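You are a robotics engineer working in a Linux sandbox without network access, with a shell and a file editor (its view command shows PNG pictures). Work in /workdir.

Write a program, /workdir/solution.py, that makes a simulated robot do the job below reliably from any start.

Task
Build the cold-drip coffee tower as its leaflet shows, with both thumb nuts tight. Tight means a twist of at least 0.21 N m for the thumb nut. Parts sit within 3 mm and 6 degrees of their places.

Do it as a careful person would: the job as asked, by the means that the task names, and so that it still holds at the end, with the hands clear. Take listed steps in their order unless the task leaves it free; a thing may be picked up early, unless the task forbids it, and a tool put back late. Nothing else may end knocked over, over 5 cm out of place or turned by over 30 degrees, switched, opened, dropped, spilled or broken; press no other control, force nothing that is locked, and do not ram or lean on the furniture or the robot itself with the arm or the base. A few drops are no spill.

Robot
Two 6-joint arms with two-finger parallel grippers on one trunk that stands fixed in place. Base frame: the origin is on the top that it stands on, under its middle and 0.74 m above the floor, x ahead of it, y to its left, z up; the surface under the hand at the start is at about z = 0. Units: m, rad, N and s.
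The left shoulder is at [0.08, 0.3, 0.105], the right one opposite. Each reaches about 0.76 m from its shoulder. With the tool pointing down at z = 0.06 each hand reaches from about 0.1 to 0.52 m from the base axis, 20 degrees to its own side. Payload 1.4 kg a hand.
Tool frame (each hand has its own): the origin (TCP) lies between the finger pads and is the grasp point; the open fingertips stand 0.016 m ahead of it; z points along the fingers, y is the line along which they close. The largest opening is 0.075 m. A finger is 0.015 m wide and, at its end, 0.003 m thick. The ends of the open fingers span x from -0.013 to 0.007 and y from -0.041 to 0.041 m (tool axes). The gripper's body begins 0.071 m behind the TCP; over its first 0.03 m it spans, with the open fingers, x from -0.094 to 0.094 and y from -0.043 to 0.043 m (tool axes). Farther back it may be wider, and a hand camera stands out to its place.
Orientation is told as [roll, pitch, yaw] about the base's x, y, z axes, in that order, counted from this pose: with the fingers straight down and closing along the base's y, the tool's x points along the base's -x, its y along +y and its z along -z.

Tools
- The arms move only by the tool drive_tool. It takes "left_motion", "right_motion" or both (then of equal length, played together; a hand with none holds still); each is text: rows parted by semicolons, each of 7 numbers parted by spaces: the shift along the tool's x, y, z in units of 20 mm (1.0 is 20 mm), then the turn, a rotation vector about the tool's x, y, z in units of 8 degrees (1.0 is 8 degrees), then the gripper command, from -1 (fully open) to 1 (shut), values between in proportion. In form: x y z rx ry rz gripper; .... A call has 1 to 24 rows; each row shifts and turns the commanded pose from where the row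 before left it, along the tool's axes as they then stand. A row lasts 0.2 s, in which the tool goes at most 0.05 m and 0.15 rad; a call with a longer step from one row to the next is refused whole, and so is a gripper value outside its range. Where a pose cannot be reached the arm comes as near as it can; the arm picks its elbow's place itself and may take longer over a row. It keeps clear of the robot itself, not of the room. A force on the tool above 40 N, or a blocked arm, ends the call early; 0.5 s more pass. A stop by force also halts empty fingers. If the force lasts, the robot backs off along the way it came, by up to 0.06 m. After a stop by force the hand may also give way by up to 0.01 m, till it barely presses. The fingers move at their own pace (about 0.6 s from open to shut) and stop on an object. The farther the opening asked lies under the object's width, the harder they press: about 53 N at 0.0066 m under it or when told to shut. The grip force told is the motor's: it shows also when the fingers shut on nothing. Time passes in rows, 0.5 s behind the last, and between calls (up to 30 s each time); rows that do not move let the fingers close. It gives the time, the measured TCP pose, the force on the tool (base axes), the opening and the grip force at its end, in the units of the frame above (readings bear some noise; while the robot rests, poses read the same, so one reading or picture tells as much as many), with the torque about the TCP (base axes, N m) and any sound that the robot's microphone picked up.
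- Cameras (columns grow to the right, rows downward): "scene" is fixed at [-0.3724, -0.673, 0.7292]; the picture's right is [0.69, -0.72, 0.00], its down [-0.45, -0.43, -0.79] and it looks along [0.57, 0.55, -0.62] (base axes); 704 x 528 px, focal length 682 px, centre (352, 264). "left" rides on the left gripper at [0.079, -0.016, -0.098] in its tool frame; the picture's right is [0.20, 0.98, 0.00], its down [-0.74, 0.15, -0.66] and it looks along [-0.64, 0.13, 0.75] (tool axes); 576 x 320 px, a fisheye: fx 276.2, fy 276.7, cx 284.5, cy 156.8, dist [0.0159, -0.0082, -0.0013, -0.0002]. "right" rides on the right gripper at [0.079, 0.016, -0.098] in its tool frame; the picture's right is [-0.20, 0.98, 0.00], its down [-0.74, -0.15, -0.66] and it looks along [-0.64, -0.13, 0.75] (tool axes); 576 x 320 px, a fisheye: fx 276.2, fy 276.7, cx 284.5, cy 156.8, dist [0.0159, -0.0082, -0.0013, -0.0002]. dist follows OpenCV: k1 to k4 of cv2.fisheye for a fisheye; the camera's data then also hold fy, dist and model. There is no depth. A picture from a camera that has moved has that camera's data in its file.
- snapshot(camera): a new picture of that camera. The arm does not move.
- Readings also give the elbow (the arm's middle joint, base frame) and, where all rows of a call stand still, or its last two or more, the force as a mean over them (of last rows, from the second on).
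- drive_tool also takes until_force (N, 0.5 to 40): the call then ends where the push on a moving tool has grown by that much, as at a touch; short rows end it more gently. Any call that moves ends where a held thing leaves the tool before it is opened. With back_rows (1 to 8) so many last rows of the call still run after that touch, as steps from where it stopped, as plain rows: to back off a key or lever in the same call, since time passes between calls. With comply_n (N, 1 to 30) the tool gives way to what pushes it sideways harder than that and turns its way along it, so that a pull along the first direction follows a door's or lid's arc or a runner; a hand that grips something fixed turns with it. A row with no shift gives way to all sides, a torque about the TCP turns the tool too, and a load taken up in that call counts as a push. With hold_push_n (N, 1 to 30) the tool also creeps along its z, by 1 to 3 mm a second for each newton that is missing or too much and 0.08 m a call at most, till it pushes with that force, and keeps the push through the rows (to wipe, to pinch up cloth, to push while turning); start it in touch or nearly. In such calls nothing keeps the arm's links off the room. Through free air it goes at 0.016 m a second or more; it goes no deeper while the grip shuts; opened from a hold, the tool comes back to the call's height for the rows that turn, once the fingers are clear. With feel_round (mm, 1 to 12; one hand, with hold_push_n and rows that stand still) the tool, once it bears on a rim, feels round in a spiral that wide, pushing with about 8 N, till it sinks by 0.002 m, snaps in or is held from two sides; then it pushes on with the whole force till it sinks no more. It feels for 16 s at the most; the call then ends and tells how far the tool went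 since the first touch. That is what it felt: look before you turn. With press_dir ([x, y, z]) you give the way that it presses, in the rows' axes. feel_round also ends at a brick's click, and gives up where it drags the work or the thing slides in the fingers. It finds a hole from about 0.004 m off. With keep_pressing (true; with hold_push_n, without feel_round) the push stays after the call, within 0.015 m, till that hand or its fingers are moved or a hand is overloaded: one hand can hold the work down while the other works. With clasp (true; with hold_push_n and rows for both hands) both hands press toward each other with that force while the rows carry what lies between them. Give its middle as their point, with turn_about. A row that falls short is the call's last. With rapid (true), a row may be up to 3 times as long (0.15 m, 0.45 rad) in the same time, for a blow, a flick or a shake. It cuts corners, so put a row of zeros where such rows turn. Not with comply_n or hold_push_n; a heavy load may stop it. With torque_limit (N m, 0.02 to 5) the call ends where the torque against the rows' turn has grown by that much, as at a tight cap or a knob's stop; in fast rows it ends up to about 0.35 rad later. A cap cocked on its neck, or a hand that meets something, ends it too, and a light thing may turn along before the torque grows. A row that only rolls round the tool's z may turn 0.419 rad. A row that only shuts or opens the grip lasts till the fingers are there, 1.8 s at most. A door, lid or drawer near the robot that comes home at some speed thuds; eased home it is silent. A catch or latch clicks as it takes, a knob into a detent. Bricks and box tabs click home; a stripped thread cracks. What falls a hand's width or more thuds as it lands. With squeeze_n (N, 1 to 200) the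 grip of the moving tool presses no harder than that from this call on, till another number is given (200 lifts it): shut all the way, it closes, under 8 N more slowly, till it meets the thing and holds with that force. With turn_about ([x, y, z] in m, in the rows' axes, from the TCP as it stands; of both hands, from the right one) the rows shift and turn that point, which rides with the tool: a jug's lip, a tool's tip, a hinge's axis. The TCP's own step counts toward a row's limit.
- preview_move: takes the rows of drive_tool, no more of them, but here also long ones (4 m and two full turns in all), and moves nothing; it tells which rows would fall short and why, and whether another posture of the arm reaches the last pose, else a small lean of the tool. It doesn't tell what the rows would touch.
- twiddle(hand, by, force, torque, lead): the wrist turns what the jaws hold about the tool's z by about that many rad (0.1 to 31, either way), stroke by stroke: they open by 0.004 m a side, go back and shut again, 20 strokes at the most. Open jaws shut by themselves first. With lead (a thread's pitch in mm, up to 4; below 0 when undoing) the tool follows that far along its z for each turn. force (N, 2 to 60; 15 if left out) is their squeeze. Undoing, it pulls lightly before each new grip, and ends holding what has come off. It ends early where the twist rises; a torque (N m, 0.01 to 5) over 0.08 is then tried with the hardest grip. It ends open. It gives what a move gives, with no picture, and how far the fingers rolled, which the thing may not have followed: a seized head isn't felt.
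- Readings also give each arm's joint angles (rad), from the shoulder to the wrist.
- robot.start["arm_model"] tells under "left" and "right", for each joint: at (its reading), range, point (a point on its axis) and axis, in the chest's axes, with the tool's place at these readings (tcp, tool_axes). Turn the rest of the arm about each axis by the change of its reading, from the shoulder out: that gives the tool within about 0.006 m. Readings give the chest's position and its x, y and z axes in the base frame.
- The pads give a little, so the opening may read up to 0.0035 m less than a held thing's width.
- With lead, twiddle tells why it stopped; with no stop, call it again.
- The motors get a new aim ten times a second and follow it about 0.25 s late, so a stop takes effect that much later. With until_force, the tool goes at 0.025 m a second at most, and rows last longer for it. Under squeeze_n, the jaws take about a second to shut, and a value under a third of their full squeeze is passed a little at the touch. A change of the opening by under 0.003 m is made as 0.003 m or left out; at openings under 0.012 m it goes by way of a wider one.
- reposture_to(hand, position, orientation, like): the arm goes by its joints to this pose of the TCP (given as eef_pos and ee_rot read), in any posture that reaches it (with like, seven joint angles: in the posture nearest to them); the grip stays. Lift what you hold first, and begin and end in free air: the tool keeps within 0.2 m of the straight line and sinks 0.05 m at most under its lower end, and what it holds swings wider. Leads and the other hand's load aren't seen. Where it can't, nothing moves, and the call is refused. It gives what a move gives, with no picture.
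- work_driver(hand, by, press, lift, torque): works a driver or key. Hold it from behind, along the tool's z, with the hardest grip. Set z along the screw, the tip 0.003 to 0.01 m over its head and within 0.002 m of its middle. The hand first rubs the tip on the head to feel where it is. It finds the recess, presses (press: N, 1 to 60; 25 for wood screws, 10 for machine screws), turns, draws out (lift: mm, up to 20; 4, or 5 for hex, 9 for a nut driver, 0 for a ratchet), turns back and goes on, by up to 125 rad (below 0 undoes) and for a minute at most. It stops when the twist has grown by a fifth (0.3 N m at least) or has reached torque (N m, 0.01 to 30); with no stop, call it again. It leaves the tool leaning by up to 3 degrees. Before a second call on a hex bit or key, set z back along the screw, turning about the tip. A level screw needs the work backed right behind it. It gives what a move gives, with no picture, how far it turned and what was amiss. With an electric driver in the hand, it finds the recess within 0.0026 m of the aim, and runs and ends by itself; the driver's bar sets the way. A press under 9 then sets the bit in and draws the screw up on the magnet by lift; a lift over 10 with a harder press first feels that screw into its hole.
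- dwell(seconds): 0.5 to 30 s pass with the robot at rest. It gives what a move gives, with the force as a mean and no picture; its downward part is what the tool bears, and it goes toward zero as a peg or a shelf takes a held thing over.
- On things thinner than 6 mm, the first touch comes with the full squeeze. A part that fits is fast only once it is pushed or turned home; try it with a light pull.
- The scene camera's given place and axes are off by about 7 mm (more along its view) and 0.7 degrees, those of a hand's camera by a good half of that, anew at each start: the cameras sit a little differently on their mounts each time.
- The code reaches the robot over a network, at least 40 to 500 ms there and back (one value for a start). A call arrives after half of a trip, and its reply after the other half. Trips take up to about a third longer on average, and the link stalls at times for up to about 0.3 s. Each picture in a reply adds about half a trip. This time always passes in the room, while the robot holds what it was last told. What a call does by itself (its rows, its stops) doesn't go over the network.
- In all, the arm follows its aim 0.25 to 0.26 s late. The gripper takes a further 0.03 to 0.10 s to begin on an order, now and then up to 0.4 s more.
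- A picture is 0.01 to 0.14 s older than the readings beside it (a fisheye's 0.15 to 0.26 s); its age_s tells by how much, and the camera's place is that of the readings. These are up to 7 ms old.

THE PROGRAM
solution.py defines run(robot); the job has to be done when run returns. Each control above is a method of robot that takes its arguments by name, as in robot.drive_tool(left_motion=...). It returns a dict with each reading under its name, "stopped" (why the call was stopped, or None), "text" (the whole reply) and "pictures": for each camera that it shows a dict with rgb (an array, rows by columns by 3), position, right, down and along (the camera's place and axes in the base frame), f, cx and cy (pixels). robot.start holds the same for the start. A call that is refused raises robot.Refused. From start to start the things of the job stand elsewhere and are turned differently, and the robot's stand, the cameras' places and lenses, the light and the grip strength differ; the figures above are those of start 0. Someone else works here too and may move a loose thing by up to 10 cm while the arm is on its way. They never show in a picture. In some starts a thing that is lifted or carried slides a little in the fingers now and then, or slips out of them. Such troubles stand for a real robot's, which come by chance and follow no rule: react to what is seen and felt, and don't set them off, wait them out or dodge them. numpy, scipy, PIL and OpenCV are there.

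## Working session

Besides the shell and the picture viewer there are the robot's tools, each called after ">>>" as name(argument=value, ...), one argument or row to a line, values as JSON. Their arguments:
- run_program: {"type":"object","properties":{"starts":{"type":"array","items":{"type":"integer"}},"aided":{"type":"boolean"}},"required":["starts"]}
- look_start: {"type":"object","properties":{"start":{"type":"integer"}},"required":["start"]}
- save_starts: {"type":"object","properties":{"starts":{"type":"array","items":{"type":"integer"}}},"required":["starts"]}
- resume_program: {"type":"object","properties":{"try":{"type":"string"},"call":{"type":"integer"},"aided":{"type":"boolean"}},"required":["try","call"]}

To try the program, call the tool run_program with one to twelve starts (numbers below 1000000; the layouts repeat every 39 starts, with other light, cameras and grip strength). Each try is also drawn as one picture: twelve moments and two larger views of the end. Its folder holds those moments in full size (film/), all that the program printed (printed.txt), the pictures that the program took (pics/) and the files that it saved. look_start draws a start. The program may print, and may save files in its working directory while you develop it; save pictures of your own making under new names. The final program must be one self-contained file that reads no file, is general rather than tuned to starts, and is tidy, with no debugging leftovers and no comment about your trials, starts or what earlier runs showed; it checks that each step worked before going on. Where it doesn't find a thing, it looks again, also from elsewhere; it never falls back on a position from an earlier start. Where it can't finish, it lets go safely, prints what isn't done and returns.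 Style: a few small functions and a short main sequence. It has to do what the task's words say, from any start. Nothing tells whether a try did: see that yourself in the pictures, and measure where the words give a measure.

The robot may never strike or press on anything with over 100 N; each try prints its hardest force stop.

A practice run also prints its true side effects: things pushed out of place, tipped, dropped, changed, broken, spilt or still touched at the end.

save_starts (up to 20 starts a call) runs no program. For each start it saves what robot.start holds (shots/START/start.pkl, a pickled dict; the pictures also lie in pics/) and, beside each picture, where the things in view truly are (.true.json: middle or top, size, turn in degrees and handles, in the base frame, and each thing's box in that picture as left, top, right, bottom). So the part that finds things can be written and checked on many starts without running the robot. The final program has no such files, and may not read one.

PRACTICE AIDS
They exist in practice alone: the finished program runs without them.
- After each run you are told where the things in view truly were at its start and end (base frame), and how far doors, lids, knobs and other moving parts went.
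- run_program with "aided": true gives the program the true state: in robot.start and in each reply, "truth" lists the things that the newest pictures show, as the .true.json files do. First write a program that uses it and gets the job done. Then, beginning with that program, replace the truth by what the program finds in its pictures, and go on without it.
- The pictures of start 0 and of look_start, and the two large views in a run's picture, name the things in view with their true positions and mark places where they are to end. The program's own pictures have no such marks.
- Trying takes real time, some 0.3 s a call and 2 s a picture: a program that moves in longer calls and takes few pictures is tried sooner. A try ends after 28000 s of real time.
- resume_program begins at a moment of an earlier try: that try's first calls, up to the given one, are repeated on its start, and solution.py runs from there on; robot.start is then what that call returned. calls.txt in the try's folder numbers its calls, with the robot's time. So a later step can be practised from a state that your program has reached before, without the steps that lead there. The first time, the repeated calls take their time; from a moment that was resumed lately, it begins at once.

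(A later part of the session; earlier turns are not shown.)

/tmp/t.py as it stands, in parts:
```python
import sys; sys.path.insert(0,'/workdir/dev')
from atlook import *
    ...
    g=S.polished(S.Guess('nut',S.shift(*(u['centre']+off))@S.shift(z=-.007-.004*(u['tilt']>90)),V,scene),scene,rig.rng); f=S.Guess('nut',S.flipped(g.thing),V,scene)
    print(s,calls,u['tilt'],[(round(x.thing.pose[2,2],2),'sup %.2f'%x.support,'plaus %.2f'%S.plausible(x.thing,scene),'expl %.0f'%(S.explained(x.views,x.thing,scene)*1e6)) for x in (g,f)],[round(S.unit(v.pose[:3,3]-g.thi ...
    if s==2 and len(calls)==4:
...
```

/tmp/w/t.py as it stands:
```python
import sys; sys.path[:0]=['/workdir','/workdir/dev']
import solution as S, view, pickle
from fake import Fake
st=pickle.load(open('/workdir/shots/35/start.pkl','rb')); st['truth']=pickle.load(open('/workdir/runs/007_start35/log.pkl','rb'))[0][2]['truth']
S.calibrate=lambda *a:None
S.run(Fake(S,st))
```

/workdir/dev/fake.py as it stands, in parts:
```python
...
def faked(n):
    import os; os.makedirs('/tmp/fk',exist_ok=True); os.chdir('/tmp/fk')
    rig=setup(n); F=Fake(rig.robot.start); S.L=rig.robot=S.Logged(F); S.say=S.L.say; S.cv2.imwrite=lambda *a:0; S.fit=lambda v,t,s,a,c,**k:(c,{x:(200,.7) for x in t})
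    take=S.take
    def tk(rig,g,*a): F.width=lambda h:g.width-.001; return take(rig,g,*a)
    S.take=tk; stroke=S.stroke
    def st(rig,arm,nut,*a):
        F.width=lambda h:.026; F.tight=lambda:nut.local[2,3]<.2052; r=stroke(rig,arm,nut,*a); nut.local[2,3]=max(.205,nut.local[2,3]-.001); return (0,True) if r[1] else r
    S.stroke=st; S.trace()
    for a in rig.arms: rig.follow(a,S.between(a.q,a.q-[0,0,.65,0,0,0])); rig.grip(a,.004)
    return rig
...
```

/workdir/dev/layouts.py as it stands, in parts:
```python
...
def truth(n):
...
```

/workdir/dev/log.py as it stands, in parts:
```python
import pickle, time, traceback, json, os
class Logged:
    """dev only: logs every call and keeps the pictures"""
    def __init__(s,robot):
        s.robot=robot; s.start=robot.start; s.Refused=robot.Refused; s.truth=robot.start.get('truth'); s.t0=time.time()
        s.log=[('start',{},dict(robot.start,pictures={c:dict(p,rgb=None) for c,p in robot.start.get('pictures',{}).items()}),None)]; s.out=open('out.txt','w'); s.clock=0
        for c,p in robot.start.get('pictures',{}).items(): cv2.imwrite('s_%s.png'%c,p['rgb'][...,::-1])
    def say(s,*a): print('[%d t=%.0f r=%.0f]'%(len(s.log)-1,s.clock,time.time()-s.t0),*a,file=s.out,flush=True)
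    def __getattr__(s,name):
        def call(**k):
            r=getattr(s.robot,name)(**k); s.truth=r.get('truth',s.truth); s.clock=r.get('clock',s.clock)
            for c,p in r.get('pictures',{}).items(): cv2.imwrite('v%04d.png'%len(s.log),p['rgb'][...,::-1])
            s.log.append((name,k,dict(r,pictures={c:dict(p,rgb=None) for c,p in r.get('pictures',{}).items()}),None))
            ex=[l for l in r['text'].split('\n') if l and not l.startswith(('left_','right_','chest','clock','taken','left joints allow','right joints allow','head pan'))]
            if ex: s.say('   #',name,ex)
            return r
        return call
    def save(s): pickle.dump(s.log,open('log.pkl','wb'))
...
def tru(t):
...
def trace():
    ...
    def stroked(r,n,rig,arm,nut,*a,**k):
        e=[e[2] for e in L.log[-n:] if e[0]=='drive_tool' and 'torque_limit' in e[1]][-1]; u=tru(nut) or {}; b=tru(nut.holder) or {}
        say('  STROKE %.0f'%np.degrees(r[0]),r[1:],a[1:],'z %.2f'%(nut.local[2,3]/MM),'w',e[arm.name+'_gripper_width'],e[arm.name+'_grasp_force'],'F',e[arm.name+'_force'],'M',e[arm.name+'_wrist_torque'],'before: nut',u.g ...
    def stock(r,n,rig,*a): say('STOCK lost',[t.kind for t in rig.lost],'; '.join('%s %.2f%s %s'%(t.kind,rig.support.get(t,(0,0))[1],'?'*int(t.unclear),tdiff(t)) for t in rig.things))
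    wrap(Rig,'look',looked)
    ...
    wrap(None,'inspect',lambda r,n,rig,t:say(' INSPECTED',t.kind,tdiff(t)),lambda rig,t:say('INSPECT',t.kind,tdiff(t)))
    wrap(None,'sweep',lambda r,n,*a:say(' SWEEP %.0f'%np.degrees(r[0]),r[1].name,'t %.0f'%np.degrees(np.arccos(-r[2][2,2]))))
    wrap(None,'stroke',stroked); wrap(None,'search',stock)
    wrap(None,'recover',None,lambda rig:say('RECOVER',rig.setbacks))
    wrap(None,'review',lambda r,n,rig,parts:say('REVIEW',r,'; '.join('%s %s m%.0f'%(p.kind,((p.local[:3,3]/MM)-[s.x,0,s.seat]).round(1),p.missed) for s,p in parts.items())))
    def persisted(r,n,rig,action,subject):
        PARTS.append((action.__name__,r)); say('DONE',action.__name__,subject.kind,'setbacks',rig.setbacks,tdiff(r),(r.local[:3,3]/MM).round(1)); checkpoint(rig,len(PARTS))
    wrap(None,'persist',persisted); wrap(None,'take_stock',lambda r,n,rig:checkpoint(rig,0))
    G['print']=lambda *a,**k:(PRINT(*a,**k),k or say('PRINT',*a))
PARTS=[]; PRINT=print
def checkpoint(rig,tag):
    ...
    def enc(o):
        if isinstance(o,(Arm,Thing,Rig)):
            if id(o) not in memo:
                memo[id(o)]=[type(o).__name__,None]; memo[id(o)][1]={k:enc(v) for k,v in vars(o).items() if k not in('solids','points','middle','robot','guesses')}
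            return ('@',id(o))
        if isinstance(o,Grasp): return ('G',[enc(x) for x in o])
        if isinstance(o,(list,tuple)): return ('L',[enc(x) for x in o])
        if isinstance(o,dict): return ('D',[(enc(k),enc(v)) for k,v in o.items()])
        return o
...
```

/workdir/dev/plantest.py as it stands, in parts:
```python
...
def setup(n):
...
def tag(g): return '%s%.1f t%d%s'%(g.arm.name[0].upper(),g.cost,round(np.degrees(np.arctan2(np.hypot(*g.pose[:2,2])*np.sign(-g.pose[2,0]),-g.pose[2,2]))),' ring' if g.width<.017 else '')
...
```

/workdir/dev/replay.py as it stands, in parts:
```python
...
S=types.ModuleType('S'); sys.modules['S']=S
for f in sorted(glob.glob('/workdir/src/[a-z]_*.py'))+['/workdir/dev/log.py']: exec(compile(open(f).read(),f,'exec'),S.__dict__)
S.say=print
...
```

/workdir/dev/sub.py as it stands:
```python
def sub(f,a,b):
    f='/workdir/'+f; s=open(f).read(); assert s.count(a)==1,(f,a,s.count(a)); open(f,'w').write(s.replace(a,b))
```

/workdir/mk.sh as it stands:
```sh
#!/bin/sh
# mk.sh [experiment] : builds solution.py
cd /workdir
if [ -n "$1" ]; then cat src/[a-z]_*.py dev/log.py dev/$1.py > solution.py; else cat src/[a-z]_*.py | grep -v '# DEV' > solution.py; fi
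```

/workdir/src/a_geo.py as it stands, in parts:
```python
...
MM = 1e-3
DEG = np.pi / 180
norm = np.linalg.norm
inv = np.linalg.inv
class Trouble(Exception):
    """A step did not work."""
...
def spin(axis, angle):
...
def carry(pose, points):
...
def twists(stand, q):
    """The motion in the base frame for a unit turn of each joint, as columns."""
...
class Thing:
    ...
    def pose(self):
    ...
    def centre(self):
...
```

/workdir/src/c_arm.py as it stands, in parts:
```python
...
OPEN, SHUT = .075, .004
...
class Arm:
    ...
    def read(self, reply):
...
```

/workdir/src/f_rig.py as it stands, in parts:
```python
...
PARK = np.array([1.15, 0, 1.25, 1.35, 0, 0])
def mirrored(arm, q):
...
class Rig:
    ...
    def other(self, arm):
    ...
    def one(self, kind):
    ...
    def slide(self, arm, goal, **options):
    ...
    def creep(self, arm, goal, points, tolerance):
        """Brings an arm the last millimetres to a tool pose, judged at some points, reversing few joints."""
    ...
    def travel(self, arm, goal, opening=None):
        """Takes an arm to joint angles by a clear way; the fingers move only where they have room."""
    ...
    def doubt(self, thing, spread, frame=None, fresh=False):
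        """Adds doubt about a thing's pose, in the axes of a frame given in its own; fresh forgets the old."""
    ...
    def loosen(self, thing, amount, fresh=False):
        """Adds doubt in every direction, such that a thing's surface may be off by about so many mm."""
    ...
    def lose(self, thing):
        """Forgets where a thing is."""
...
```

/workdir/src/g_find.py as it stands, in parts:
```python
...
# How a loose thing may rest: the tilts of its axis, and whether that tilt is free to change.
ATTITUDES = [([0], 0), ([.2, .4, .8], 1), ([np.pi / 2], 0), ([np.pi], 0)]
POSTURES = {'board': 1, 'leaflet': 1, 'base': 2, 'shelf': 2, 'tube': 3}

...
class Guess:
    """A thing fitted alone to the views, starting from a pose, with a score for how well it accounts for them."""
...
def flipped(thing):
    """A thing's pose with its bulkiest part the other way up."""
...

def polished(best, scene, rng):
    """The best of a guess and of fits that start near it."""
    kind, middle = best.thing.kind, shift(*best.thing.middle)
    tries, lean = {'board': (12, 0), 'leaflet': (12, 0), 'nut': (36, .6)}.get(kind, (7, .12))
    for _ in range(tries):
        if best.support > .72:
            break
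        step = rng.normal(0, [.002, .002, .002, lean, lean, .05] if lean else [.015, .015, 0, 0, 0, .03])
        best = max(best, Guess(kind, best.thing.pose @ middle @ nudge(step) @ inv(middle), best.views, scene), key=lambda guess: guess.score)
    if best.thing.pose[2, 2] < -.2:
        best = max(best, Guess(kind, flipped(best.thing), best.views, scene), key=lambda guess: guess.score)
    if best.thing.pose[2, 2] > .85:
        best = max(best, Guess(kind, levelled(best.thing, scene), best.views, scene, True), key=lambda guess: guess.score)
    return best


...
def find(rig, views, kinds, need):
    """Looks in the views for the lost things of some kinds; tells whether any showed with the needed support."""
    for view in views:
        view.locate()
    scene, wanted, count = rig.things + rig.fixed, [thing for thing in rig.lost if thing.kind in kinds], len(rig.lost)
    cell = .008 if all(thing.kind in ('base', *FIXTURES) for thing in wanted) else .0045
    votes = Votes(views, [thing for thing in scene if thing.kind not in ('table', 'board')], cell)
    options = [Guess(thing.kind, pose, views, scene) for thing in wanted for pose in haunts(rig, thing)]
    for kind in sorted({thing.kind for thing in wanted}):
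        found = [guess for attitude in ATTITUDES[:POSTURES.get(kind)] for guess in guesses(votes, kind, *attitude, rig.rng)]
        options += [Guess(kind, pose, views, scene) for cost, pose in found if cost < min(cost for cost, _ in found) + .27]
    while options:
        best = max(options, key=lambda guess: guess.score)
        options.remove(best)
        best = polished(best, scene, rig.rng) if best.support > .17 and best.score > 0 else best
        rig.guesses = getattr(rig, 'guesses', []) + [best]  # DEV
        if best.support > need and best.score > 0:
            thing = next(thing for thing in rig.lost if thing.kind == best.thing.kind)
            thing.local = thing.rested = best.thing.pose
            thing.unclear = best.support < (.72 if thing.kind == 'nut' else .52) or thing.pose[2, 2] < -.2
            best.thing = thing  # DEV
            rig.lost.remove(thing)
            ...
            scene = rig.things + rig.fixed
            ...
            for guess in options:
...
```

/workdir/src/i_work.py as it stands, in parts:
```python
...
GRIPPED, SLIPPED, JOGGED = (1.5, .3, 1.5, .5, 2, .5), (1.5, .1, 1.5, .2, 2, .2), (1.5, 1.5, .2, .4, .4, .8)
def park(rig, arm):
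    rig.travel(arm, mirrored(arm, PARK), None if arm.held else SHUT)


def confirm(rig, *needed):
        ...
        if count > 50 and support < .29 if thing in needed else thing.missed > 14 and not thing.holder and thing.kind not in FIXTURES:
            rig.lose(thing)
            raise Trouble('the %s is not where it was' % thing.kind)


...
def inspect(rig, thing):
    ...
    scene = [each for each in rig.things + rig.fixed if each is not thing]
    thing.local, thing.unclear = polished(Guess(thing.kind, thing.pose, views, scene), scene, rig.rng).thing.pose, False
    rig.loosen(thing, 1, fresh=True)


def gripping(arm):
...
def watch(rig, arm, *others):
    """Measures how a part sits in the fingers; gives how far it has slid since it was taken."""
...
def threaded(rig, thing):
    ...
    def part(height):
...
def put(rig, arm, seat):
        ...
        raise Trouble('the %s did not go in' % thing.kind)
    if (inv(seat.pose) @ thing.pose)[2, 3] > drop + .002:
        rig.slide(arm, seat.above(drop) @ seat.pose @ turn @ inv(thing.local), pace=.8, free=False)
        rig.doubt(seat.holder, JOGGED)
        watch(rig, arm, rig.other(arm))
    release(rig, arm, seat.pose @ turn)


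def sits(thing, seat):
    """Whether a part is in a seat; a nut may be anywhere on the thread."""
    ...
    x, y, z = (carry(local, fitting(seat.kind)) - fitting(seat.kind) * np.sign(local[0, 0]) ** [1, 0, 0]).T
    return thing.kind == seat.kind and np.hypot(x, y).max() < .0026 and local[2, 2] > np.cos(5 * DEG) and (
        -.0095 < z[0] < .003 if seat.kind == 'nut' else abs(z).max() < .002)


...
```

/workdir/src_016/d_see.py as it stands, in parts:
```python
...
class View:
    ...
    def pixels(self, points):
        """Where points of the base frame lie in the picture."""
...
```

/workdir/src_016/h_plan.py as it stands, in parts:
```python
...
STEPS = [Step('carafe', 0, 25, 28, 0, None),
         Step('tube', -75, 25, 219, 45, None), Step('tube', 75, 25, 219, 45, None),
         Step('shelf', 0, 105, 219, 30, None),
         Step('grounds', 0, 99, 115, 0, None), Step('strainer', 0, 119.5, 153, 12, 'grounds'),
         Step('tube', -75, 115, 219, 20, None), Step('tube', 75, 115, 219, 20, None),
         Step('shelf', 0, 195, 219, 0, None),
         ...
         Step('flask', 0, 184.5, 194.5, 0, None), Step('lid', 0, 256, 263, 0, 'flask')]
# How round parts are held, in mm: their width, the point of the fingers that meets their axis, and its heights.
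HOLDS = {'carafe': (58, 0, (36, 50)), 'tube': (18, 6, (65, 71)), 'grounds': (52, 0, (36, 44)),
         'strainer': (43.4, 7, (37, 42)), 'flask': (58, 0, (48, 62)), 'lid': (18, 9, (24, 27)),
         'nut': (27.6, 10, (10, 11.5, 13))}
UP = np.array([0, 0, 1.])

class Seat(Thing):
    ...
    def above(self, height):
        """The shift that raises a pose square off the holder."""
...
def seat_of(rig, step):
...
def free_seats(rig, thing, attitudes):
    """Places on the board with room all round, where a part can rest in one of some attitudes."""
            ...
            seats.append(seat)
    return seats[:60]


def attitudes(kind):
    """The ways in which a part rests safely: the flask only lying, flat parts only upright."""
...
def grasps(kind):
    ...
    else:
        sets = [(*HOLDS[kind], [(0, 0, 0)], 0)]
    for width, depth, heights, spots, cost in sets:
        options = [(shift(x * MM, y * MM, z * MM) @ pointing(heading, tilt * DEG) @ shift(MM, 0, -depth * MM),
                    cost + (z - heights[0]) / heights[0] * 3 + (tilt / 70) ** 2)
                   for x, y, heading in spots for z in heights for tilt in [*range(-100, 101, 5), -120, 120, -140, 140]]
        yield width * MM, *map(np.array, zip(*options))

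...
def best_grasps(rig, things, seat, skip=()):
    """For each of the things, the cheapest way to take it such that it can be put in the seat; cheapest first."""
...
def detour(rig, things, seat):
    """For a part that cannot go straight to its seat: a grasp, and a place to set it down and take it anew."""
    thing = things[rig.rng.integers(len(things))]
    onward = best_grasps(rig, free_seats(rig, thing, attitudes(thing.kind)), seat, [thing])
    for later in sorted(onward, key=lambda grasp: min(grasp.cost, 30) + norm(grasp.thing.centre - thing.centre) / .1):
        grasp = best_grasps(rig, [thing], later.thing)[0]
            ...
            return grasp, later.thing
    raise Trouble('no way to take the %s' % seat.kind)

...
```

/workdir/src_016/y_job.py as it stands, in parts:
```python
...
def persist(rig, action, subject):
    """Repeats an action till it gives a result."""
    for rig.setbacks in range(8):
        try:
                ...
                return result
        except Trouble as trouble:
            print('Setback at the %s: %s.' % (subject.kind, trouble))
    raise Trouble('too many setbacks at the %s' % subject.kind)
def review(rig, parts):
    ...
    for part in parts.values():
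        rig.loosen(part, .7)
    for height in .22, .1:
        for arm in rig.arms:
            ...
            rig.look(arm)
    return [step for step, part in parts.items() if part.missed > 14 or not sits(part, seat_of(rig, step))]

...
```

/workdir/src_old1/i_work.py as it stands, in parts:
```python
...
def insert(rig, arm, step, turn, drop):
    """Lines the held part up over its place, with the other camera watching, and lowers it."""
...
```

View /tmp/m.png

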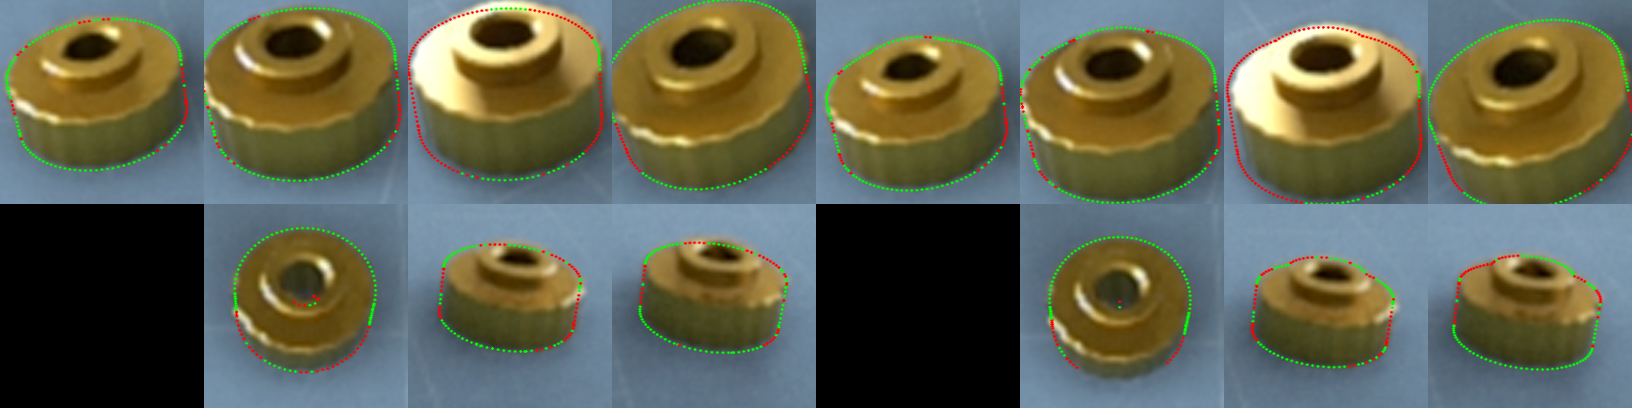

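```bash
cd /workdir; export OMP_NUM_THREADS=1 OPENBLAS_NUM_THREADS=1; cat > /tmp/ed.py <<'E'
import sys; sys.path.insert(0,'/workdir/dev')
from sub import sub
sub('src/g_find.py',"""def polished(best, scene, rng):""","""def bore_shade(views, pose):
    \"\"\"How much darker than its rim the upper mouth of a nut's bore shows; its outline is alike either way up.\"\"\"
    rings = spin(2, np.arange(12) * np.pi / 6)[:, :3, 0] * np.array([.003, .006])[:, None, None] + [0, 0, .014 * (pose[2, 2] > 0)]
    reds = [ndimage.map_coordinates(view.rgb[..., 0] + 8., view.pixels(carry(pose, np.vstack(rings))).T[::-1], order=1, mode='nearest')
            for view in views]
    return np.diff(np.log(reds).reshape(-1, 2, 12).mean((0, 2)))[0]


def polished(best, scene, rng):""")
E
python3 /tmp/ed.py; sed -i "s/'expl %.0f'%(S.explained(x.views,x.thing,scene)\*1e6)/'shade %.2f'%S.bore_shade(x.views or V,x.thing.pose)/; s/,\[round(S.unit.*//; s/for x in (g,f)\]$/for x in (g,f)])/" /tmp/t.py; grep -n 'INSPECT' runs/016_start*/out.txt | cut -c9-130 | grep -v 'INSPECT ' | head -30; python3 /tmp/t.py
```

```text
_start0/out.txt:316:[483 t=849 r=2137]  INSPECTED nut err[ 7.1 -1.   2.9] tilt 0.0/0
_start0/out.txt:333:[556 t=1011 r=2384]  INSPECTED nut err[ 6.1 -0.9  4.8] tilt 4.9/0
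_start0/out.txt:350:[625 t=1173 r=2626]  INSPECTED nut err[ 7.2 -0.2  3.1] tilt 0.0/0
_start0/out.txt:637:[964 t=1963 r=5351]  INSPECTED nut err[5.5 0.1 1.9] tilt 0.0/0
_start0/out.txt:653:[1037 t=2146 r=5608]  INSPECTED nut err[5.1 0.7 1.7] tilt 0.0/0
_start0/out.txt:670:[1118 t=2330 r=5866]  INSPECTED nut err[ 6.2 -0.4  2. ] tilt 0.0/0
_start0/out.txt:689:[1228 t=2582 r=6222]  INSPECTED nut err[ 5.7 -0.5  1.4] tilt 0.0/0
_start11/out.txt:338:[477 t=707 r=1914]  INSPECTED nut err[-7.4  1.1 -0.3] tilt 0.0/0
_start2/out.txt:576:[783 t=1423 r=4128]  INSPECTED nut err[-2.6 -0.3 -4.1] tilt 2.3/180
_start3/out.txt:4:[55 t=106 r=679]  INSPECTED carafe err[-3.9  4.6  0.2] tilt 0.0/0
_start3/out.txt:323:[661 t=1199 r=2675]  INSPECTED nut err[-4.9  2.3  0.4] tilt 0.0/0
_start35/out.txt:870:[1139 t=2276 r=7361]  INSPECTED nut err[-4.  -0.4  3. ] tilt 88.7/90
_start5/out.txt:177:[306 t=496 r=1377]  INSPECTED strainer err[3.9 1.4 1.3] tilt 0.0/0
_start9/out.txt:307:[444 t=669 r=1878]  INSPECTED nut err[5.8 8.1 0.7] tilt 53.9/53
2 [777, 779, 781, 783] 180 [(np.float64(1.0), 'sup 0.52', 'plaus 0.62', 'shade -0.05'), (np.float64(-1.0), 'sup 0.52', 'plaus 0.70', 'shade 1.24')]
2 [807, 808, 815, 817] 180 [(np.float64(1.0), 'sup 0.54', 'plaus 0.73', 'shade 0.20'), (np.float64(-1.0), 'sup 0.54', 'plaus 0.70', 'shade 0.86')]
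2 [815, 817, 820] 180 [(np.float64(1.0), 'sup 0.34', 'plaus 1.00', 'shade -0.25'), (np.float64(-0.98), 'sup 0.40', 'plaus 0.43', 'shade 0.08')]
0 [477, 479, 481, 483] 0 [(np.float64(1.0), 'sup 0.66', 'plaus 1.00', 'shade 1.13'), (np.float64(-1.0), 'sup 0.59', 'plaus 0.54', 'shade 0.06')]
0 [486, 488, 492] 0 [(np.float64(1.0), 'sup 0.63', 'plaus 1.00', 'shade 0.77'), (np.float64(-1.0), 'sup 0.56', 'plaus 0.67', 'shade -0.11')]
2 [702, 704, 708] 0 [(np.float64(1.0), 'sup 0.30', 'plaus 0.92', 'shade 0.29'), (np.float64(-1.0), 'sup 0.30', 'plaus 0.70', 'shade 0.11')]
```

```bash
cd /workdir; export OMP_NUM_THREADS=1 OPENBLAS_NUM_THREADS=1; cat > /tmp/ed.py <<'E'
import sys; sys.path.insert(0,'/workdir/dev')
from sub import sub
sub('src/g_find.py',"""([np.pi], 0)]
POSTURES = {'board': 1, 'leaflet': 1, 'base': 2, 'shelf': 2, 'tube': 3}""","""([np.pi], 0), ([2.5], 1)]
POSTURES = {'board': 1, 'leaflet': 1, 'base': 2, 'shelf': 2, 'tube': 3, 'lid': 5}""")
sub('src/g_find.py',"POSTURES.get(kind)]","POSTURES.get(kind, 4)]")
sub('src/g_find.py',"thing.unclear = best.support < (.72 if thing.kind == 'nut' else .52) or thing.pose[2, 2] < -.2","thing.unclear = best.support < .52 or thing.pose[2, 2] < -.2 or thing.kind == 'nut'")
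sub('src/h_plan.py',"'nut': (27.6, 10, (10, 11.5, 13))}","'nut': (27.6, 10, (10, 11.5, 13, 4, 1))}")
sub('src/h_plan.py',"""        sets = [(*HOLDS[kind], [(0, 0, 0)], 0)]
""","""        sets = [(*HOLDS[kind], [(0, 0, 0)], 0)] + [(58, 8, (16,), [(0, 0, 0)], 9)] * (kind == 'lid')
""")
sub('src/h_plan.py',"cost + (z - heights[0]) / heights[0] * 3","cost + abs(z / heights[0] - 1) * 3")
sub('src/h_plan.py',"""    raise Trouble('no way to take the %s' % seat.kind)""","""    rig.lose(thing)
    raise Trouble('no way to take the %s' % seat.kind)""")
sub('src/h_plan.py',"for later in sorted(onward, key=lambda grasp: min(grasp.cost, 30) + norm(grasp.thing.centre - thing.centre) / .1):","for later in sorted(onward, key=lambda grasp: min(grasp.cost, 30) + norm(grasp.thing.centre - thing.centre) / .1):")
sub('src/i_work.py',"""    rig.travel(arm, mirrored(arm, PARK), None if arm.held else SHUT)
""","""    \"\"\"Takes an arm out of the way; the other one first, if that blocks it.\"\"\"
    try:
        rig.travel(arm, mirrored(arm, PARK), None if arm.held else SHUT)
    except Trouble:
        for each in rig.other(arm), arm:
            rig.travel(each, mirrored(each, PARK), None if each.held else SHUT)
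""")
sub('src/i_work.py',"""    thing.local, thing.unclear = polished(Guess(thing.kind, thing.pose, views, scene), scene, rig.rng).thing.pose, False
""","""    thing.local, thing.unclear = polished(Guess(thing.kind, thing.pose, views, scene), scene, rig.rng).thing.pose, False
    if thing.kind == 'nut' and abs(thing.pose[2, 2]) > .8:
        thing.local = max(thing.pose, flipped(thing), key=lambda pose: bore_shade(views, pose) + .15 * pose[2, 2])
""")
sub('src/i_work.py',"""    if (inv(seat.pose) @ thing.pose)[2, 3] > drop + .002:
        rig.slide(arm, seat.above(drop) @ seat.pose @ turn @ inv(thing.local), pace=.8, free=False)
        rig.doubt(seat.holder, JOGGED)
        watch(rig, arm, rig.other(arm))
""","""    low = seat.above(max(drop, .001)) @ seat.pose @ turn
    if (inv(low) @ thing.pose)[2, 3] > .002:
        rig.slide(arm, low @ inv(thing.local), pace=.8, free=False)
        rig.doubt(seat.holder, JOGGED)
        watch(rig, arm, rig.other(arm))
        if not threaded(rig, thing):
            rig.creep(arm, low @ inv(thing.local), [low[:3, 3]], .0008)
""")
sub('src/i_work.py',"def sits(thing, seat):","def sits(thing, seat, play=.002):")
sub('src/i_work.py',"np.hypot(x, y).max() < .0026","np.hypot(x, y).max() < play + .0006")
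sub('src/i_work.py',"else abs(z).max() < .002)","else abs(z).max() < play)")
sub('src/y_job.py',"""        rig.loosen(part, .7)
""","""        rig.loosen(part, .5)
        part.missed = 0
""")
sub('src/y_job.py',"not sits(part, seat_of(rig, step))]","not sits(part, seat_of(rig, step), .003)]")
sub('src/y_job.py',"""        except Trouble as trouble:
            print('Setback""","""        except (Trouble, ValueError) as trouble:
            print('Setback""")
# dev
sub('dev/log.py',"""            r=getattr(s.robot,name)(**k);""","""            if s.clock>CAP[0]: raise TimeoutError('dev cap')
            r=getattr(s.robot,name)(**k);""")
sub('dev/log.py',"class Logged:","CAP=[2900]\nclass Logged:")
a=open('/workdir/dev/log.py').read(); i=a.index("        e=[e[2] for e in L.log[-n:] if e[0]=='drive_tool' and 'torque_limit'"); j=a.index("    def stock(")
a=a[:i]+"""        e=[e[2] for e in L.log[-n:-1] if e[0]=='drive_tool'][-1]; u=tru(nut) or {}; b=tru(nut.holder) or {}
        say('  STROKE %.0f'%np.degrees(rig.turned),'firm' if a[1] else 'free','z %.2f'%(nut.local[2,3]/MM),'w',e[arm.name+'_gripper_width'],e[arm.name+'_grasp_force'],'F',e[arm.name+'_force'],'M',e[arm.name+'_wrist_torque'][2],'before: nut',u.get('centre'),u.get('yaw'),'base',b.get('centre'),b.get('yaw'),b.get('tilt'),'TW',(np.array(rig.twists[1:])*100).round().astype(int).tolist() if a[1] else '')
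"""+a[j:]
a=a.replace("'robot','guesses')","'robot','guesses','found')").replace("G['print']=lambda *a,**k:(PRINT(*a,**k),k or say('PRINT',*a))","G['print']=lambda *a,**k:(PRINT(*a,**k),k or say('PRINT',*a,traceback.format_exc() if isinstance(__import__('sys').exc_info()[1],ValueError) else ''))")
open('/workdir/dev/log.py','w').write(a)
sub('dev/fake.py',"S.fit=lambda v,t,s,a,c,**k:(c,{x:(200,.7) for x in t})","S.fit=lambda v,t,s,a,c,r:(c,{x:(200,.7,.7) for x in t})")
sub('dev/fake.py',"nut.local[2,3]=max(.205,nut.local[2,3]-.001); return (0,True) if r[1] else r","nut.local[2,3]=max(.205,nut.local[2,3]-.001); return .5 if a[1] and F.tight() else r")
E
python3 /tmp/ed.py; cat > dev/fliptest.py <<'E'
import sys; sys.path.insert(0,'/workdir/dev')
from plantest import *
from S import *
kind,tilt=sys.argv[1],float(sys.argv[2])
for n in map(int,sys.argv[3:]):
    rig=setup(n); base=rig.one('base'); t0=time.time()
    for step in STEPS:
        seat=seat_of(rig,step); t=next(t for t in rig.things if t.kind==step.kind and not t.holder)
        if step.kind==kind: break
        t.local=seat.local; t.holder=base
    t.local=free_seats(rig,t,[spin(1,tilt*DEG)])[0].pose; txt='%d %s %s '%(n,kind,t.centre[:2].round(2))
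    for k in range(5):
        g=best_grasps(rig,[t],seat)[0]
        if g.cost<np.inf: txt+=tag(g); break
        try: g,spot=detour(rig,[t],seat); txt+='RELAY(%s z%.0f ->%.0f) '%(tag(g),g.pose[2,3]*1e3,np.degrees(np.arccos(spot.pose[2,2]))); t.local=spot.pose
        except Trouble: txt+='XXXX'; break
    print(txt,'%.0fs'%(time.time()-t0),flush=True)
E
(python3 dev/fliptest.py nut 180 0 2 3 5; python3 dev/fliptest.py nut 90 0 2 3 5) > /tmp/s1.txt 2>&1 & (python3 dev/fliptest.py lid 143 0 2 3 5;  python3 dev/fliptest.py strainer 180 0 2; python3 dev/fliptest.py tube 90 0 2 3;  python3 dev/fliptest.py carafe 180 0 2; python3 dev/fliptest.py flask 180 0 2) > /tmp/s2.txt 2>&1; wait; cat /tmp/s1.txt /tmp/s2.txt
```

```text
0 nut [0.42 0.2 ] RELAY(L9.8 t140 z-7 ->90) L2.8 t95 13s
2 nut [0.42 0.23] RELAY(L9.8 t140 z-7 ->90) L4.4 t95 31s
3 nut [0.43 0.53] XXXX 64s
5 nut [0.38 0.28] XXXX 63s
0 nut [0.42 0.2 ] L2.3 t90 1s
2 nut [0.42 0.23] L2.5 t90 1s
3 nut [0.43 0.53] L4.7 t95 1s
5 nut [0.38 0.28] L2.6 t90 1s
0 lid [0.42 0.2 ] XXXX 67s
2 lid [0.42 0.23] XXXX 54s
3 lid [0.43 0.53] XXXX 53s
5 lid [0.38 0.28] XXXX 53s
0 strainer [0.42 0.2 ] XXXX 38s
2 strainer [0.42 0.23] XXXX 40s
0 tube [0.42 0.2 ] XXXX 36s
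2 tube [0.42 0.23] XXXX 35s
3 tube [0.43 0.53] XXXX 35s
0 carafe [0.42 0.2 ] RELAY(L5.5 t140 z35 ->90) RELAY(R4.3 t-50 z51 ->0) R2.4 t0 35s
2 carafe [0.42 0.23] XXXX 19s
0 flask [0.42 0.2 ] RELAY(L4.8 t140 z47 ->90) L1.6 t70 8s
2 flask [0.42 0.23] RELAY(L4.8 t140 z47 ->90) L1.5 t70 7s
```

```bash
cd /workdir; export OMP_NUM_THREADS=1 OPENBLAS_NUM_THREADS=1; cat > /tmp/ed.py <<'E'
import sys; sys.path.insert(0,'/workdir/dev')
from sub import sub
a=open('/workdir/src/h_plan.py').read(); i=a.index("# How round parts are held"); j=a.index("UP = np.array")
a=a[:i]+"""# Ways to hold round parts, the best first. In mm: their width, the point of the fingers that meets their axis, and its heights.
HOLDS = {'carafe': [(58, 0, (36, 50, 20))], 'tube': [(18, 6, (65, 71)), (18, 12, (65,))], 'grounds': [(52, 0, (36, 44, 24))],
         'strainer': [(43.4, 7, (37, 42, 15))], 'flask': [(58, 0, (48, 62, 34))], 'lid': [(18, 9, (24, 27)), (58, 10, (11, 16))],
         'nut': [(27.6, 10, (10, 11.5, 13, 4, 1))]}
"""+a[j:]
open('/workdir/src/h_plan.py','w').write(a)
sub('src/h_plan.py',"""[(*HOLDS[kind], [(0, 0, 0)], 0)] + [(58, 8, (16,), [(0, 0, 0)], 9)] * (kind == 'lid')""","""[(*hold, [(0, 0, 0)], 6 * rank) for rank, hold in enumerate(HOLDS[kind])]""")
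sub('src/h_plan.py',"[*range(-100, 101, 5), -120, 120, -140, 140]]","[*range(-100, 101, 5), *range(110, 151, 5), *range(-150, -109, 5)]]")
sub('src/h_plan.py',"""    onward = best_grasps(rig, free_seats(rig, thing, attitudes(thing.kind)), seat, [thing])
""","""    lean = np.arccos(np.clip(thing.pose[2, 2], -1, 1))
    onward = best_grasps(rig, free_seats(rig, thing, [spin(1, lean - 80 * DEG)] if lean > 2.2 else attitudes(thing.kind)), seat, [thing])
""")
sub('src/h_plan.py',"""    \"\"\"For a part that cannot go straight to its seat: a grasp, and a place to set it down and take it anew.\"\"\"""","""    \"\"\"For a part that cannot go straight to its seat: a grasp, and a place to set it down and take it anew.

    A part that is upside down is turned over as far as a hand can lean.
    \"\"\"""")
sub('src/h_plan.py',"    return seats[:60]","    return seats[:40]")
sub('dev/fliptest.py',"t.local=spot.pose","t.local=spot.pose if not 1.6<np.arccos(spot.pose[2,2]) and not .1<np.arccos(spot.pose[2,2])<1.5 else min(free_seats(rig,t,[spin(1,np.pi/2*(spot.pose[2,2]<0))]),key=lambda s:norm(s.centre-spot.centre)).pose")
E
python3 /tmp/ed.py; (python3 dev/fliptest.py nut 180 0 2 3 5; python3 dev/fliptest.py tube 90 0 2 3 5;  python3 dev/fliptest.py grounds 180 0 2; python3 dev/fliptest.py strainer 90 0 2 3 ) > /tmp/s1.txt 2>&1 & (python3 dev/fliptest.py lid 143 0 2 3;  python3 dev/fliptest.py strainer 180 0 2;  python3 dev/fliptest.py carafe 180 0 2; python3 dev/fliptest.py carafe 90 0 2 3) > /tmp/s2.txt 2>&1; wait; cat /tmp/s1.txt /tmp/s2.txt
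```

```text
0 nut [0.42 0.2 ] RELAY(L8.5 t-130 z-5 ->100) RELAY(L2.4 t-85 z12 ->90) L2.1 t75 19s
2 nut [0.42 0.23] RELAY(L9.1 t140 z-7 ->100) L3.4 t-55 10s
3 nut [0.43 0.53] RELAY(L8.8 t-135 z-5 ->100) L2.8 t-55 14s
5 nut [0.38 0.28] RELAY(L8.9 t-135 z-5 ->100) L2.7 t-55 9s
0 tube [0.42 0.2 ] L11.7 t90 2s
2 tube [0.42 0.23] L15.3 t100 2s
3 tube [0.43 0.53] RELAY(L10.9 t100 z62 ->90) L10.1 t-70 37s
5 tube [ 0.4  -0.02] R10.3 t70 2s
0 grounds [0.42 0.2 ] RELAY(L6.7 t-125 z25 ->100) L3.1 t-40 7s
2 grounds [0.42 0.23] RELAY(L5.2 t-130 z25 ->100) RELAY(L1.4 t-40 z37 ->0) L1.3 t30 15s
0 strainer [0.42 0.2 ] L3.6 t90 1s
2 strainer [0.42 0.23] L3.7 t90 1s
3 strainer [0.43 0.53] RELAY(L2.4 t100 z35 ->90) L3.5 t80 22s
0 lid [0.42 0.2 ] RELAY(L11.5 t120 z5 ->63) R3.3 t50 29s
2 lid [0.42 0.23] XXXX 46s
3 lid [0.43 0.53] XXXX 42s
0 strainer [0.42 0.2 ] RELAY(L6.4 t-125 z12 ->100) L2.4 t50 8s
2 strainer [0.42 0.23] RELAY(L5.9 t-125 z12 ->100) L3.3 t-60 9s
0 carafe [0.42 0.2 ] RELAY(L5.3 t-120 z21 ->100) RELAY(L2.9 t-55 z51 ->0) L3.2 t25 12s
2 carafe [0.42 0.23] RELAY(L7.5 t135 z19 ->100) R1.2 t-45 6s
0 carafe [0.42 0.2 ] RELAY(L2.1 t75 z35 ->90) L5.1 t-50 28s
2 carafe [ 0.43 -0.01] R1.5 t-50 1s
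3 carafe [0.43 0.53] RELAY(L2.7 t100 z35 ->90) RELAY(L6.0 t95 z35 ->90) L1.9 t-50 33s
```

```bash
cd /workdir; export OMP_NUM_THREADS=1 OPENBLAS_NUM_THREADS=1; sed -i 's/for rig.setbacks in range(8)/for rig.setbacks in range(10)/' src/y_job.py; (python3 dev/fake.py 3; grep -h 'PRINT\|SWEEP' /tmp/fk/out.txt; python3 dev/plantest.py 1 4 16 22 24 36 ) > /tmp/s1.txt 2>&1 & python3 dev/plantest.py 0 2 6 11 12 15 17 20 23 31 32 34 37 > /tmp/s2.txt 2>&1; wait; cat /tmp/s1.txt /tmp/s2.txt
```

```text
The tower is built.
1012.5999999999993 40.48137187957764 620
[363 t=545 r=30]  SWEEP 95 left t 45
[463 t=713 r=33]  SWEEP 85 left t 50
[619 t=1013 r=40] PRINT The tower is built. 
1 56s ca L1.0 t-25|tu R2.6 t65|tu R2.6 t65|sh L5.1 t45 ring|gr RELAY(L2.0 t-20 0) L1.2 t25|st L2.1 t35|tu R2.6 t60|tu L2.2 t45|sh L3.4 t35|nu RELAY(R1.9 t0 0) RELAY(R1.9 t0 0) RELAY(R5.2 t50 90)  swr59 t65|nu R2.1 t75 swl80 t40|fl L1.2 t45|li RELAY(R1.1 t0 0) L4.2 t50
4 38s ca R1.4 t-30|tu R2.2 t-55|tu R2.9 t-50|sh R4.2 t35 ring|gr R1.2 t25|st L3.7 t60|tu R2.2 t40|tu R2.3 t45|sh R4.3 t35 ring|nu R3.0 t35 swr105 t45|nu RELAY(R1.9 t0 0) R3.1 t40 swr75 t40|fl RELAY(R3.3 t115 90) R1.4 t65|li R3.2 t45
16 26s ca L1.7 t-5|tu R2.6 t65|tu L2.6 t65|sh RELAY(L4.7 t20 ring 0) R4.1 t35 ring|gr L1.9 t50|st L2.1 t35|tu R1.9 t-55|tu L2.2 t45|sh RELAY(L2.0 t0 0) R4.8 t35|nu R2.9 t35 swr90 t45|nu L3.4 t45 swl80 t50|fl R1.0 t40|li R3.2 t75
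22 18s ca L1.4 t-25|tu L2.6 t65|tu R2.7 t65|sh L4.2 t35 ring|gr L1.2 t25|st L2.0 t25|tu R2.0 t-50|tu L2.2 t45|sh L2.0 t35|nu L2.8 t35 swr100 t45|nu R3.0 t40 swr75 t40|fl R1.0 t35|li R3.2 t45
24 17s ca R1.0 t-35|tu R4.7 t60|tu R2.6 t-60|sh R4.4 t40 ring|gr R1.2 t25|st R2.0 t30|tu R3.1 t50|tu R2.2 t40|sh R7.2 t30 ring|nu R3.1 t45 swr55 t59|nu R3.0 t35 swr105 t50|fl R2.8 t55|li R3.3 t50
36 21s ca L1.5 t-15|tu L2.6 t65|tu R2.7 t65|sh L6.3 t30 ring|gr L1.2 t25|st RELAY(L0.2 t5 0) L2.1 t35|tu L2.2 t45|tu R2.4 t55|sh L3.6 t40|nu R4.7 t50 swl80 t40|nu R4.3 t50 swr90 t65|fl R1.2 t50|li R6.1 t55
0 20s ca L3.2 t25|tu L2.9 t65|tu L2.6 t65|sh R4.1 t35 ring|gr R1.2 t25|st R2.1 t35|tu R2.2 t45|tu R2.2 t40|sh R3.8 t45|nu R2.9 t40 swr95 t50|nu R3.1 t40 swl110 t54|fl R1.0 t40|li R3.3 t50
2 27s ca R0.9 t-25|tu L3.3 t65|tu L4.0 t60|sh R4.3 t30 ring|gr L1.3 t30|st L2.0 t30|tu R2.2 t45|tu R2.2 t40|sh R3.3 t35|nu L3.2 t40 swl90 t50|nu R3.0 t35 swl110 t50|fl RELAY(R2.6 t-100 90) R1.4 t65|li R3.3 t50
6 19s ca L0.9 t-40|tu L2.6 t65|tu L2.6 t65|sh L4.2 t35 ring|gr L1.2 t25|st L2.0 t25|tu L2.2 t45|tu L2.2 t45|sh L0.8 t35|nu L3.2 t40 swl85 t40|nu L3.2 t35 swl95 t45|fl R1.3 t60|li L3.2 t45
11 21s ca R1.6 t65|tu R2.6 t65|tu L1.8 t-50|sh L4.2 t35 ring|gr L1.2 t25|st L2.0 t25|tu L2.2 t45|tu L1.8 t-50|sh L3.3 t35|nu R3.4 t50 swl55 t40|nu L2.8 t35 swr110 t50|fl R1.0 t40|li R3.3 t50
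12 23s ca L2.8 t15|tu R2.5 t-60|tu L2.6 t65|sh R2.6 t40 ring|gr L1.2 t25|st L2.0 t30|tu L2.2 t45|tu R2.0 t-55|sh R4.5 t45 ring|nu R3.1 t40 swl105 t50|nu R3.0 t35 swr105 t50|fl L1.0 t40|li R3.2 t45
15 16s ca R1.1 t-35|tu L2.7 t65|tu L3.9 t70|sh R4.3 t35 ring|gr L1.2 t25|st L2.0 t30|tu R2.7 t40|tu R4.2 t35|sh L4.3 t40 ring|nu R3.3 t45 swr65 t45|nu R3.1 t40 swl100 t45|fl L1.0 t40|li R3.3 t55
17 22s ca L2.6 t5|tu L2.6 t65|tu R2.2 t-50|sh L4.4 t40 ring|gr R2.0 t-50|st L2.0 t30|tu L2.2 t45|tu L2.2 t45|sh R4.0 t45|nu L3.1 t40 swl85 t40|nu R3.0 t35 swl105 t50|fl L1.0 t40|li R3.3 t50
20 20s ca L0.9 t-40|tu L2.6 t65|tu R1.8 t-55|sh L4.3 t35 ring|gr L1.2 t25|st L2.0 t30|tu L2.2 t45|tu R1.8 t-55|sh L3.5 t40|nu L2.3 t55 swl75 t45|nu R3.1 t40 swr110 t54|fl L1.0 t40|li L3.3 t50
23 18s ca R1.0 t-35|tu R4.9 t60|tu R3.0 t65|sh R4.3 t35 ring|gr L1.7 t75|st L2.1 t35|tu R2.4 t40|tu R2.2 t35|sh L3.8 t40|nu R3.2 t45 swr65 t40|nu R3.0 t35 swl115 t54|fl R1.0 t40|li R3.3 t50
31 17s ca L0.9 t-40|tu R5.0 t60|tu R4.7 t65|sh L2.6 t40 ring|gr R1.3 t30|st L2.0 t30|tu L2.9 t55|tu R2.4 t40|sh L3.3 t40|nu R3.4 t45 swr59 t45|nu R3.1 t40 swl95 t45|fl L1.0 t40|li R3.5 t50
32 18s ca R0.9 t-40|tu L2.6 t65|tu R2.1 t-55|sh R4.2 t35 ring|gr R1.2 t25|st R2.0 t30|tu L2.2 t45|tu L2.6 t60|sh L4.6 t45 ring|nu L3.0 t35 swl70 t40|nu R3.0 t35 swl110 t50|fl R1.0 t40|li L3.3 t45
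34 84s ca L1.7 t-5|tu R2.6 t65|tu R2.1 t-60|sh L3.5 t35 ring|gr L1.2 t25|st L2.0 t25|tu L2.2 t45|tu L2.2 t45|sh L4.1 t35 ring|nu L3.1 t40 swl90 t50|nu XXXX swr110 t54|fl R1.2 t50|li L3.3 t50
37 16s ca L0.8 t-25|tu L2.9 t65|tu L4.2 t60|sh L4.2 t35 ring|gr L1.2 t25|st L2.0 t30|tu R2.2 t45|tu R2.3 t40|sh L3.4 t40|nu R1.4 t40 swl95 t45|nu R3.1 t40 swr80 t45|fl R1.0 t40|li L3.3 t50
```

```bash
cd /workdir; export OMP_NUM_THREADS=1 OPENBLAS_NUM_THREADS=1; sed -i 's/^PARK = .*/PARK = np.array([1.2, .4, 1, 1.35, 0, 0])/' src/f_rig.py; python3 dev/sweeptab.py 1 36 22 29 11 > /tmp/s1.txt; (python3 dev/plantest.py 1 1 36 >> /tmp/s1.txt 2>&1) & python3 dev/plantest.py 22 29 13 25 26 > /tmp/s2.txt 2>&1; wait; cat /tmp/s1.txt /tmp/s2.txt; python3 - <<'E'
import sys; sys.path.insert(0,'/workdir/dev')
from layouts import *
for n in 34,20,37: print(n,[(t['centre'],t['tilt']) for t in truth(n) if t['name']=='thumb nut'])
E
```

```text
 1  0.16  0.22   0-   0-   0-  75r 105r 115r |  0.31  0.19   0-  70l  35l  65r  95r 110r
36  0.29  0.19  20l  75l  50l  70r  85r  95r |  0.14  0.19   0-   0-  50r  90r 110r 110r
22  0.13  0.00  35l  85l 100r  90r  90r  90r |  0.17  0.15   0-  50r  50l  45r  50r  40r
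29  0.24  0.07   0-  80l 100r 110r 120r 120r |  0.24  0.22   0-  35l  55l  65l  55r  65r
11  0.20  0.19   0-  45l  55l  60r  70r  75r |  0.23  0.04  35l  85l 100r 110r 120r 120r
1 39s ca L1.0 t-25|tu R2.6 t65|tu R2.6 t65|sh L5.1 t45 ring|gr RELAY(L2.0 t-20 0) L1.2 t25|st L2.1 t35|tu R2.6 t60|tu L2.2 t45|sh L3.4 t35|nu R3.3 t50 swr105 t65|nu RELAY(R1.8 t0 0) L3.2 t35 swl80 t40|fl L1.2 t45|li RELAY(R1.1 t0 0) L4.2 t50
1 39s ca L1.0 t-25|tu R2.6 t65|tu R2.6 t65|sh L5.1 t45 ring|gr RELAY(L2.0 t-20 0) L1.2 t25|st L2.1 t35|tu R2.6 t60|tu L2.2 t45|sh L3.4 t35|nu R3.3 t50 swr105 t65|nu RELAY(R1.8 t0 0) L3.2 t35 swl80 t40|fl L1.2 t45|li RELAY(R1.1 t0 0) L4.2 t50
36 21s ca L1.5 t-15|tu L2.6 t65|tu R2.7 t65|sh L6.3 t30 ring|gr L1.2 t25|st RELAY(L0.2 t5 0) L2.1 t35|tu L2.2 t45|tu R2.4 t55|sh L3.6 t40|nu R4.7 t50 swl80 t40|nu R3.4 t45 swr110 t65|fl R1.2 t50|li R6.1 t55
22 16s ca L1.4 t-25|tu L2.6 t65|tu R2.7 t65|sh L4.2 t35 ring|gr L1.2 t25|st L2.0 t25|tu R2.0 t-50|tu L2.2 t45|sh L2.0 t35|nu L2.8 t35 swr100 t45|nu R3.0 t40 swr75 t40|fl R1.0 t35|li R3.2 t45
29 17s ca L1.0 t-35|tu R1.8 t-55|tu R2.6 t65|sh L4.3 t35 ring|gr L1.2 t25|st L2.0 t30|tu R1.8 t-55|tu L2.2 t45|sh L4.4 t40 ring|nu L3.1 t40 swr105 t50|nu L3.3 t45 swl65 t50|fl L1.1 t40|li L3.3 t55
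13 17s ca R1.7 t-40|tu R3.1 t-45|tu R2.9 t65|sh R4.1 t35 ring|gr L1.7 t50|st L2.0 t30|tu R2.3 t40|tu L2.2 t45|sh R3.5 t40|nu R3.0 t35 swr95 t40|nu R3.2 t40 swl105 t50|fl R1.0 t40|li R3.3 t50
25 17s ca L2.7 t10|tu L2.7 t65|tu L3.0 t65|sh R3.1 t40 ring|gr R1.2 t25|st L2.0 t30|tu R2.2 t45|tu R2.2 t45|sh L4.2 t35 ring|nu R3.3 t45 swl95 t50|nu R3.0 t35 swl110 t50|fl R1.0 t40|li R3.3 t50
26 18s ca L1.3 t-40|tu L2.6 t65|tu L2.6 t65|sh R5.1 t35 ring|gr L1.2 t25|st L2.0 t30|tu R2.2 t40|tu R2.4 t40|sh L4.6 t35 ring|nu R3.1 t40 swl95 t40|nu R3.0 t35 swr90 t40|fl R1.0 t40|li R3.3 t50
34 [([0.389, -0.194, 0.017], 0), ([0.506, 0.021, 0.012], 56)]
20 [([0.304, -0.308, 0.017], 0), ([0.159, -0.151, 0.012], 53)]
37 [([0.341, -0.427, 0.017], 0), ([0.162, -0.456, 0.012], 47)]
```

```bash
cd /workdir; ./mk.sh full; python3 -c "import ast;ast.parse(open('solution.py').read())"; rm -rf runs/015_* runs/016_*/pics runs/016_*/film; df -h /workdir | tail -1
```

```text
/dev/vda        252G  3.3G   78G   5% /
```

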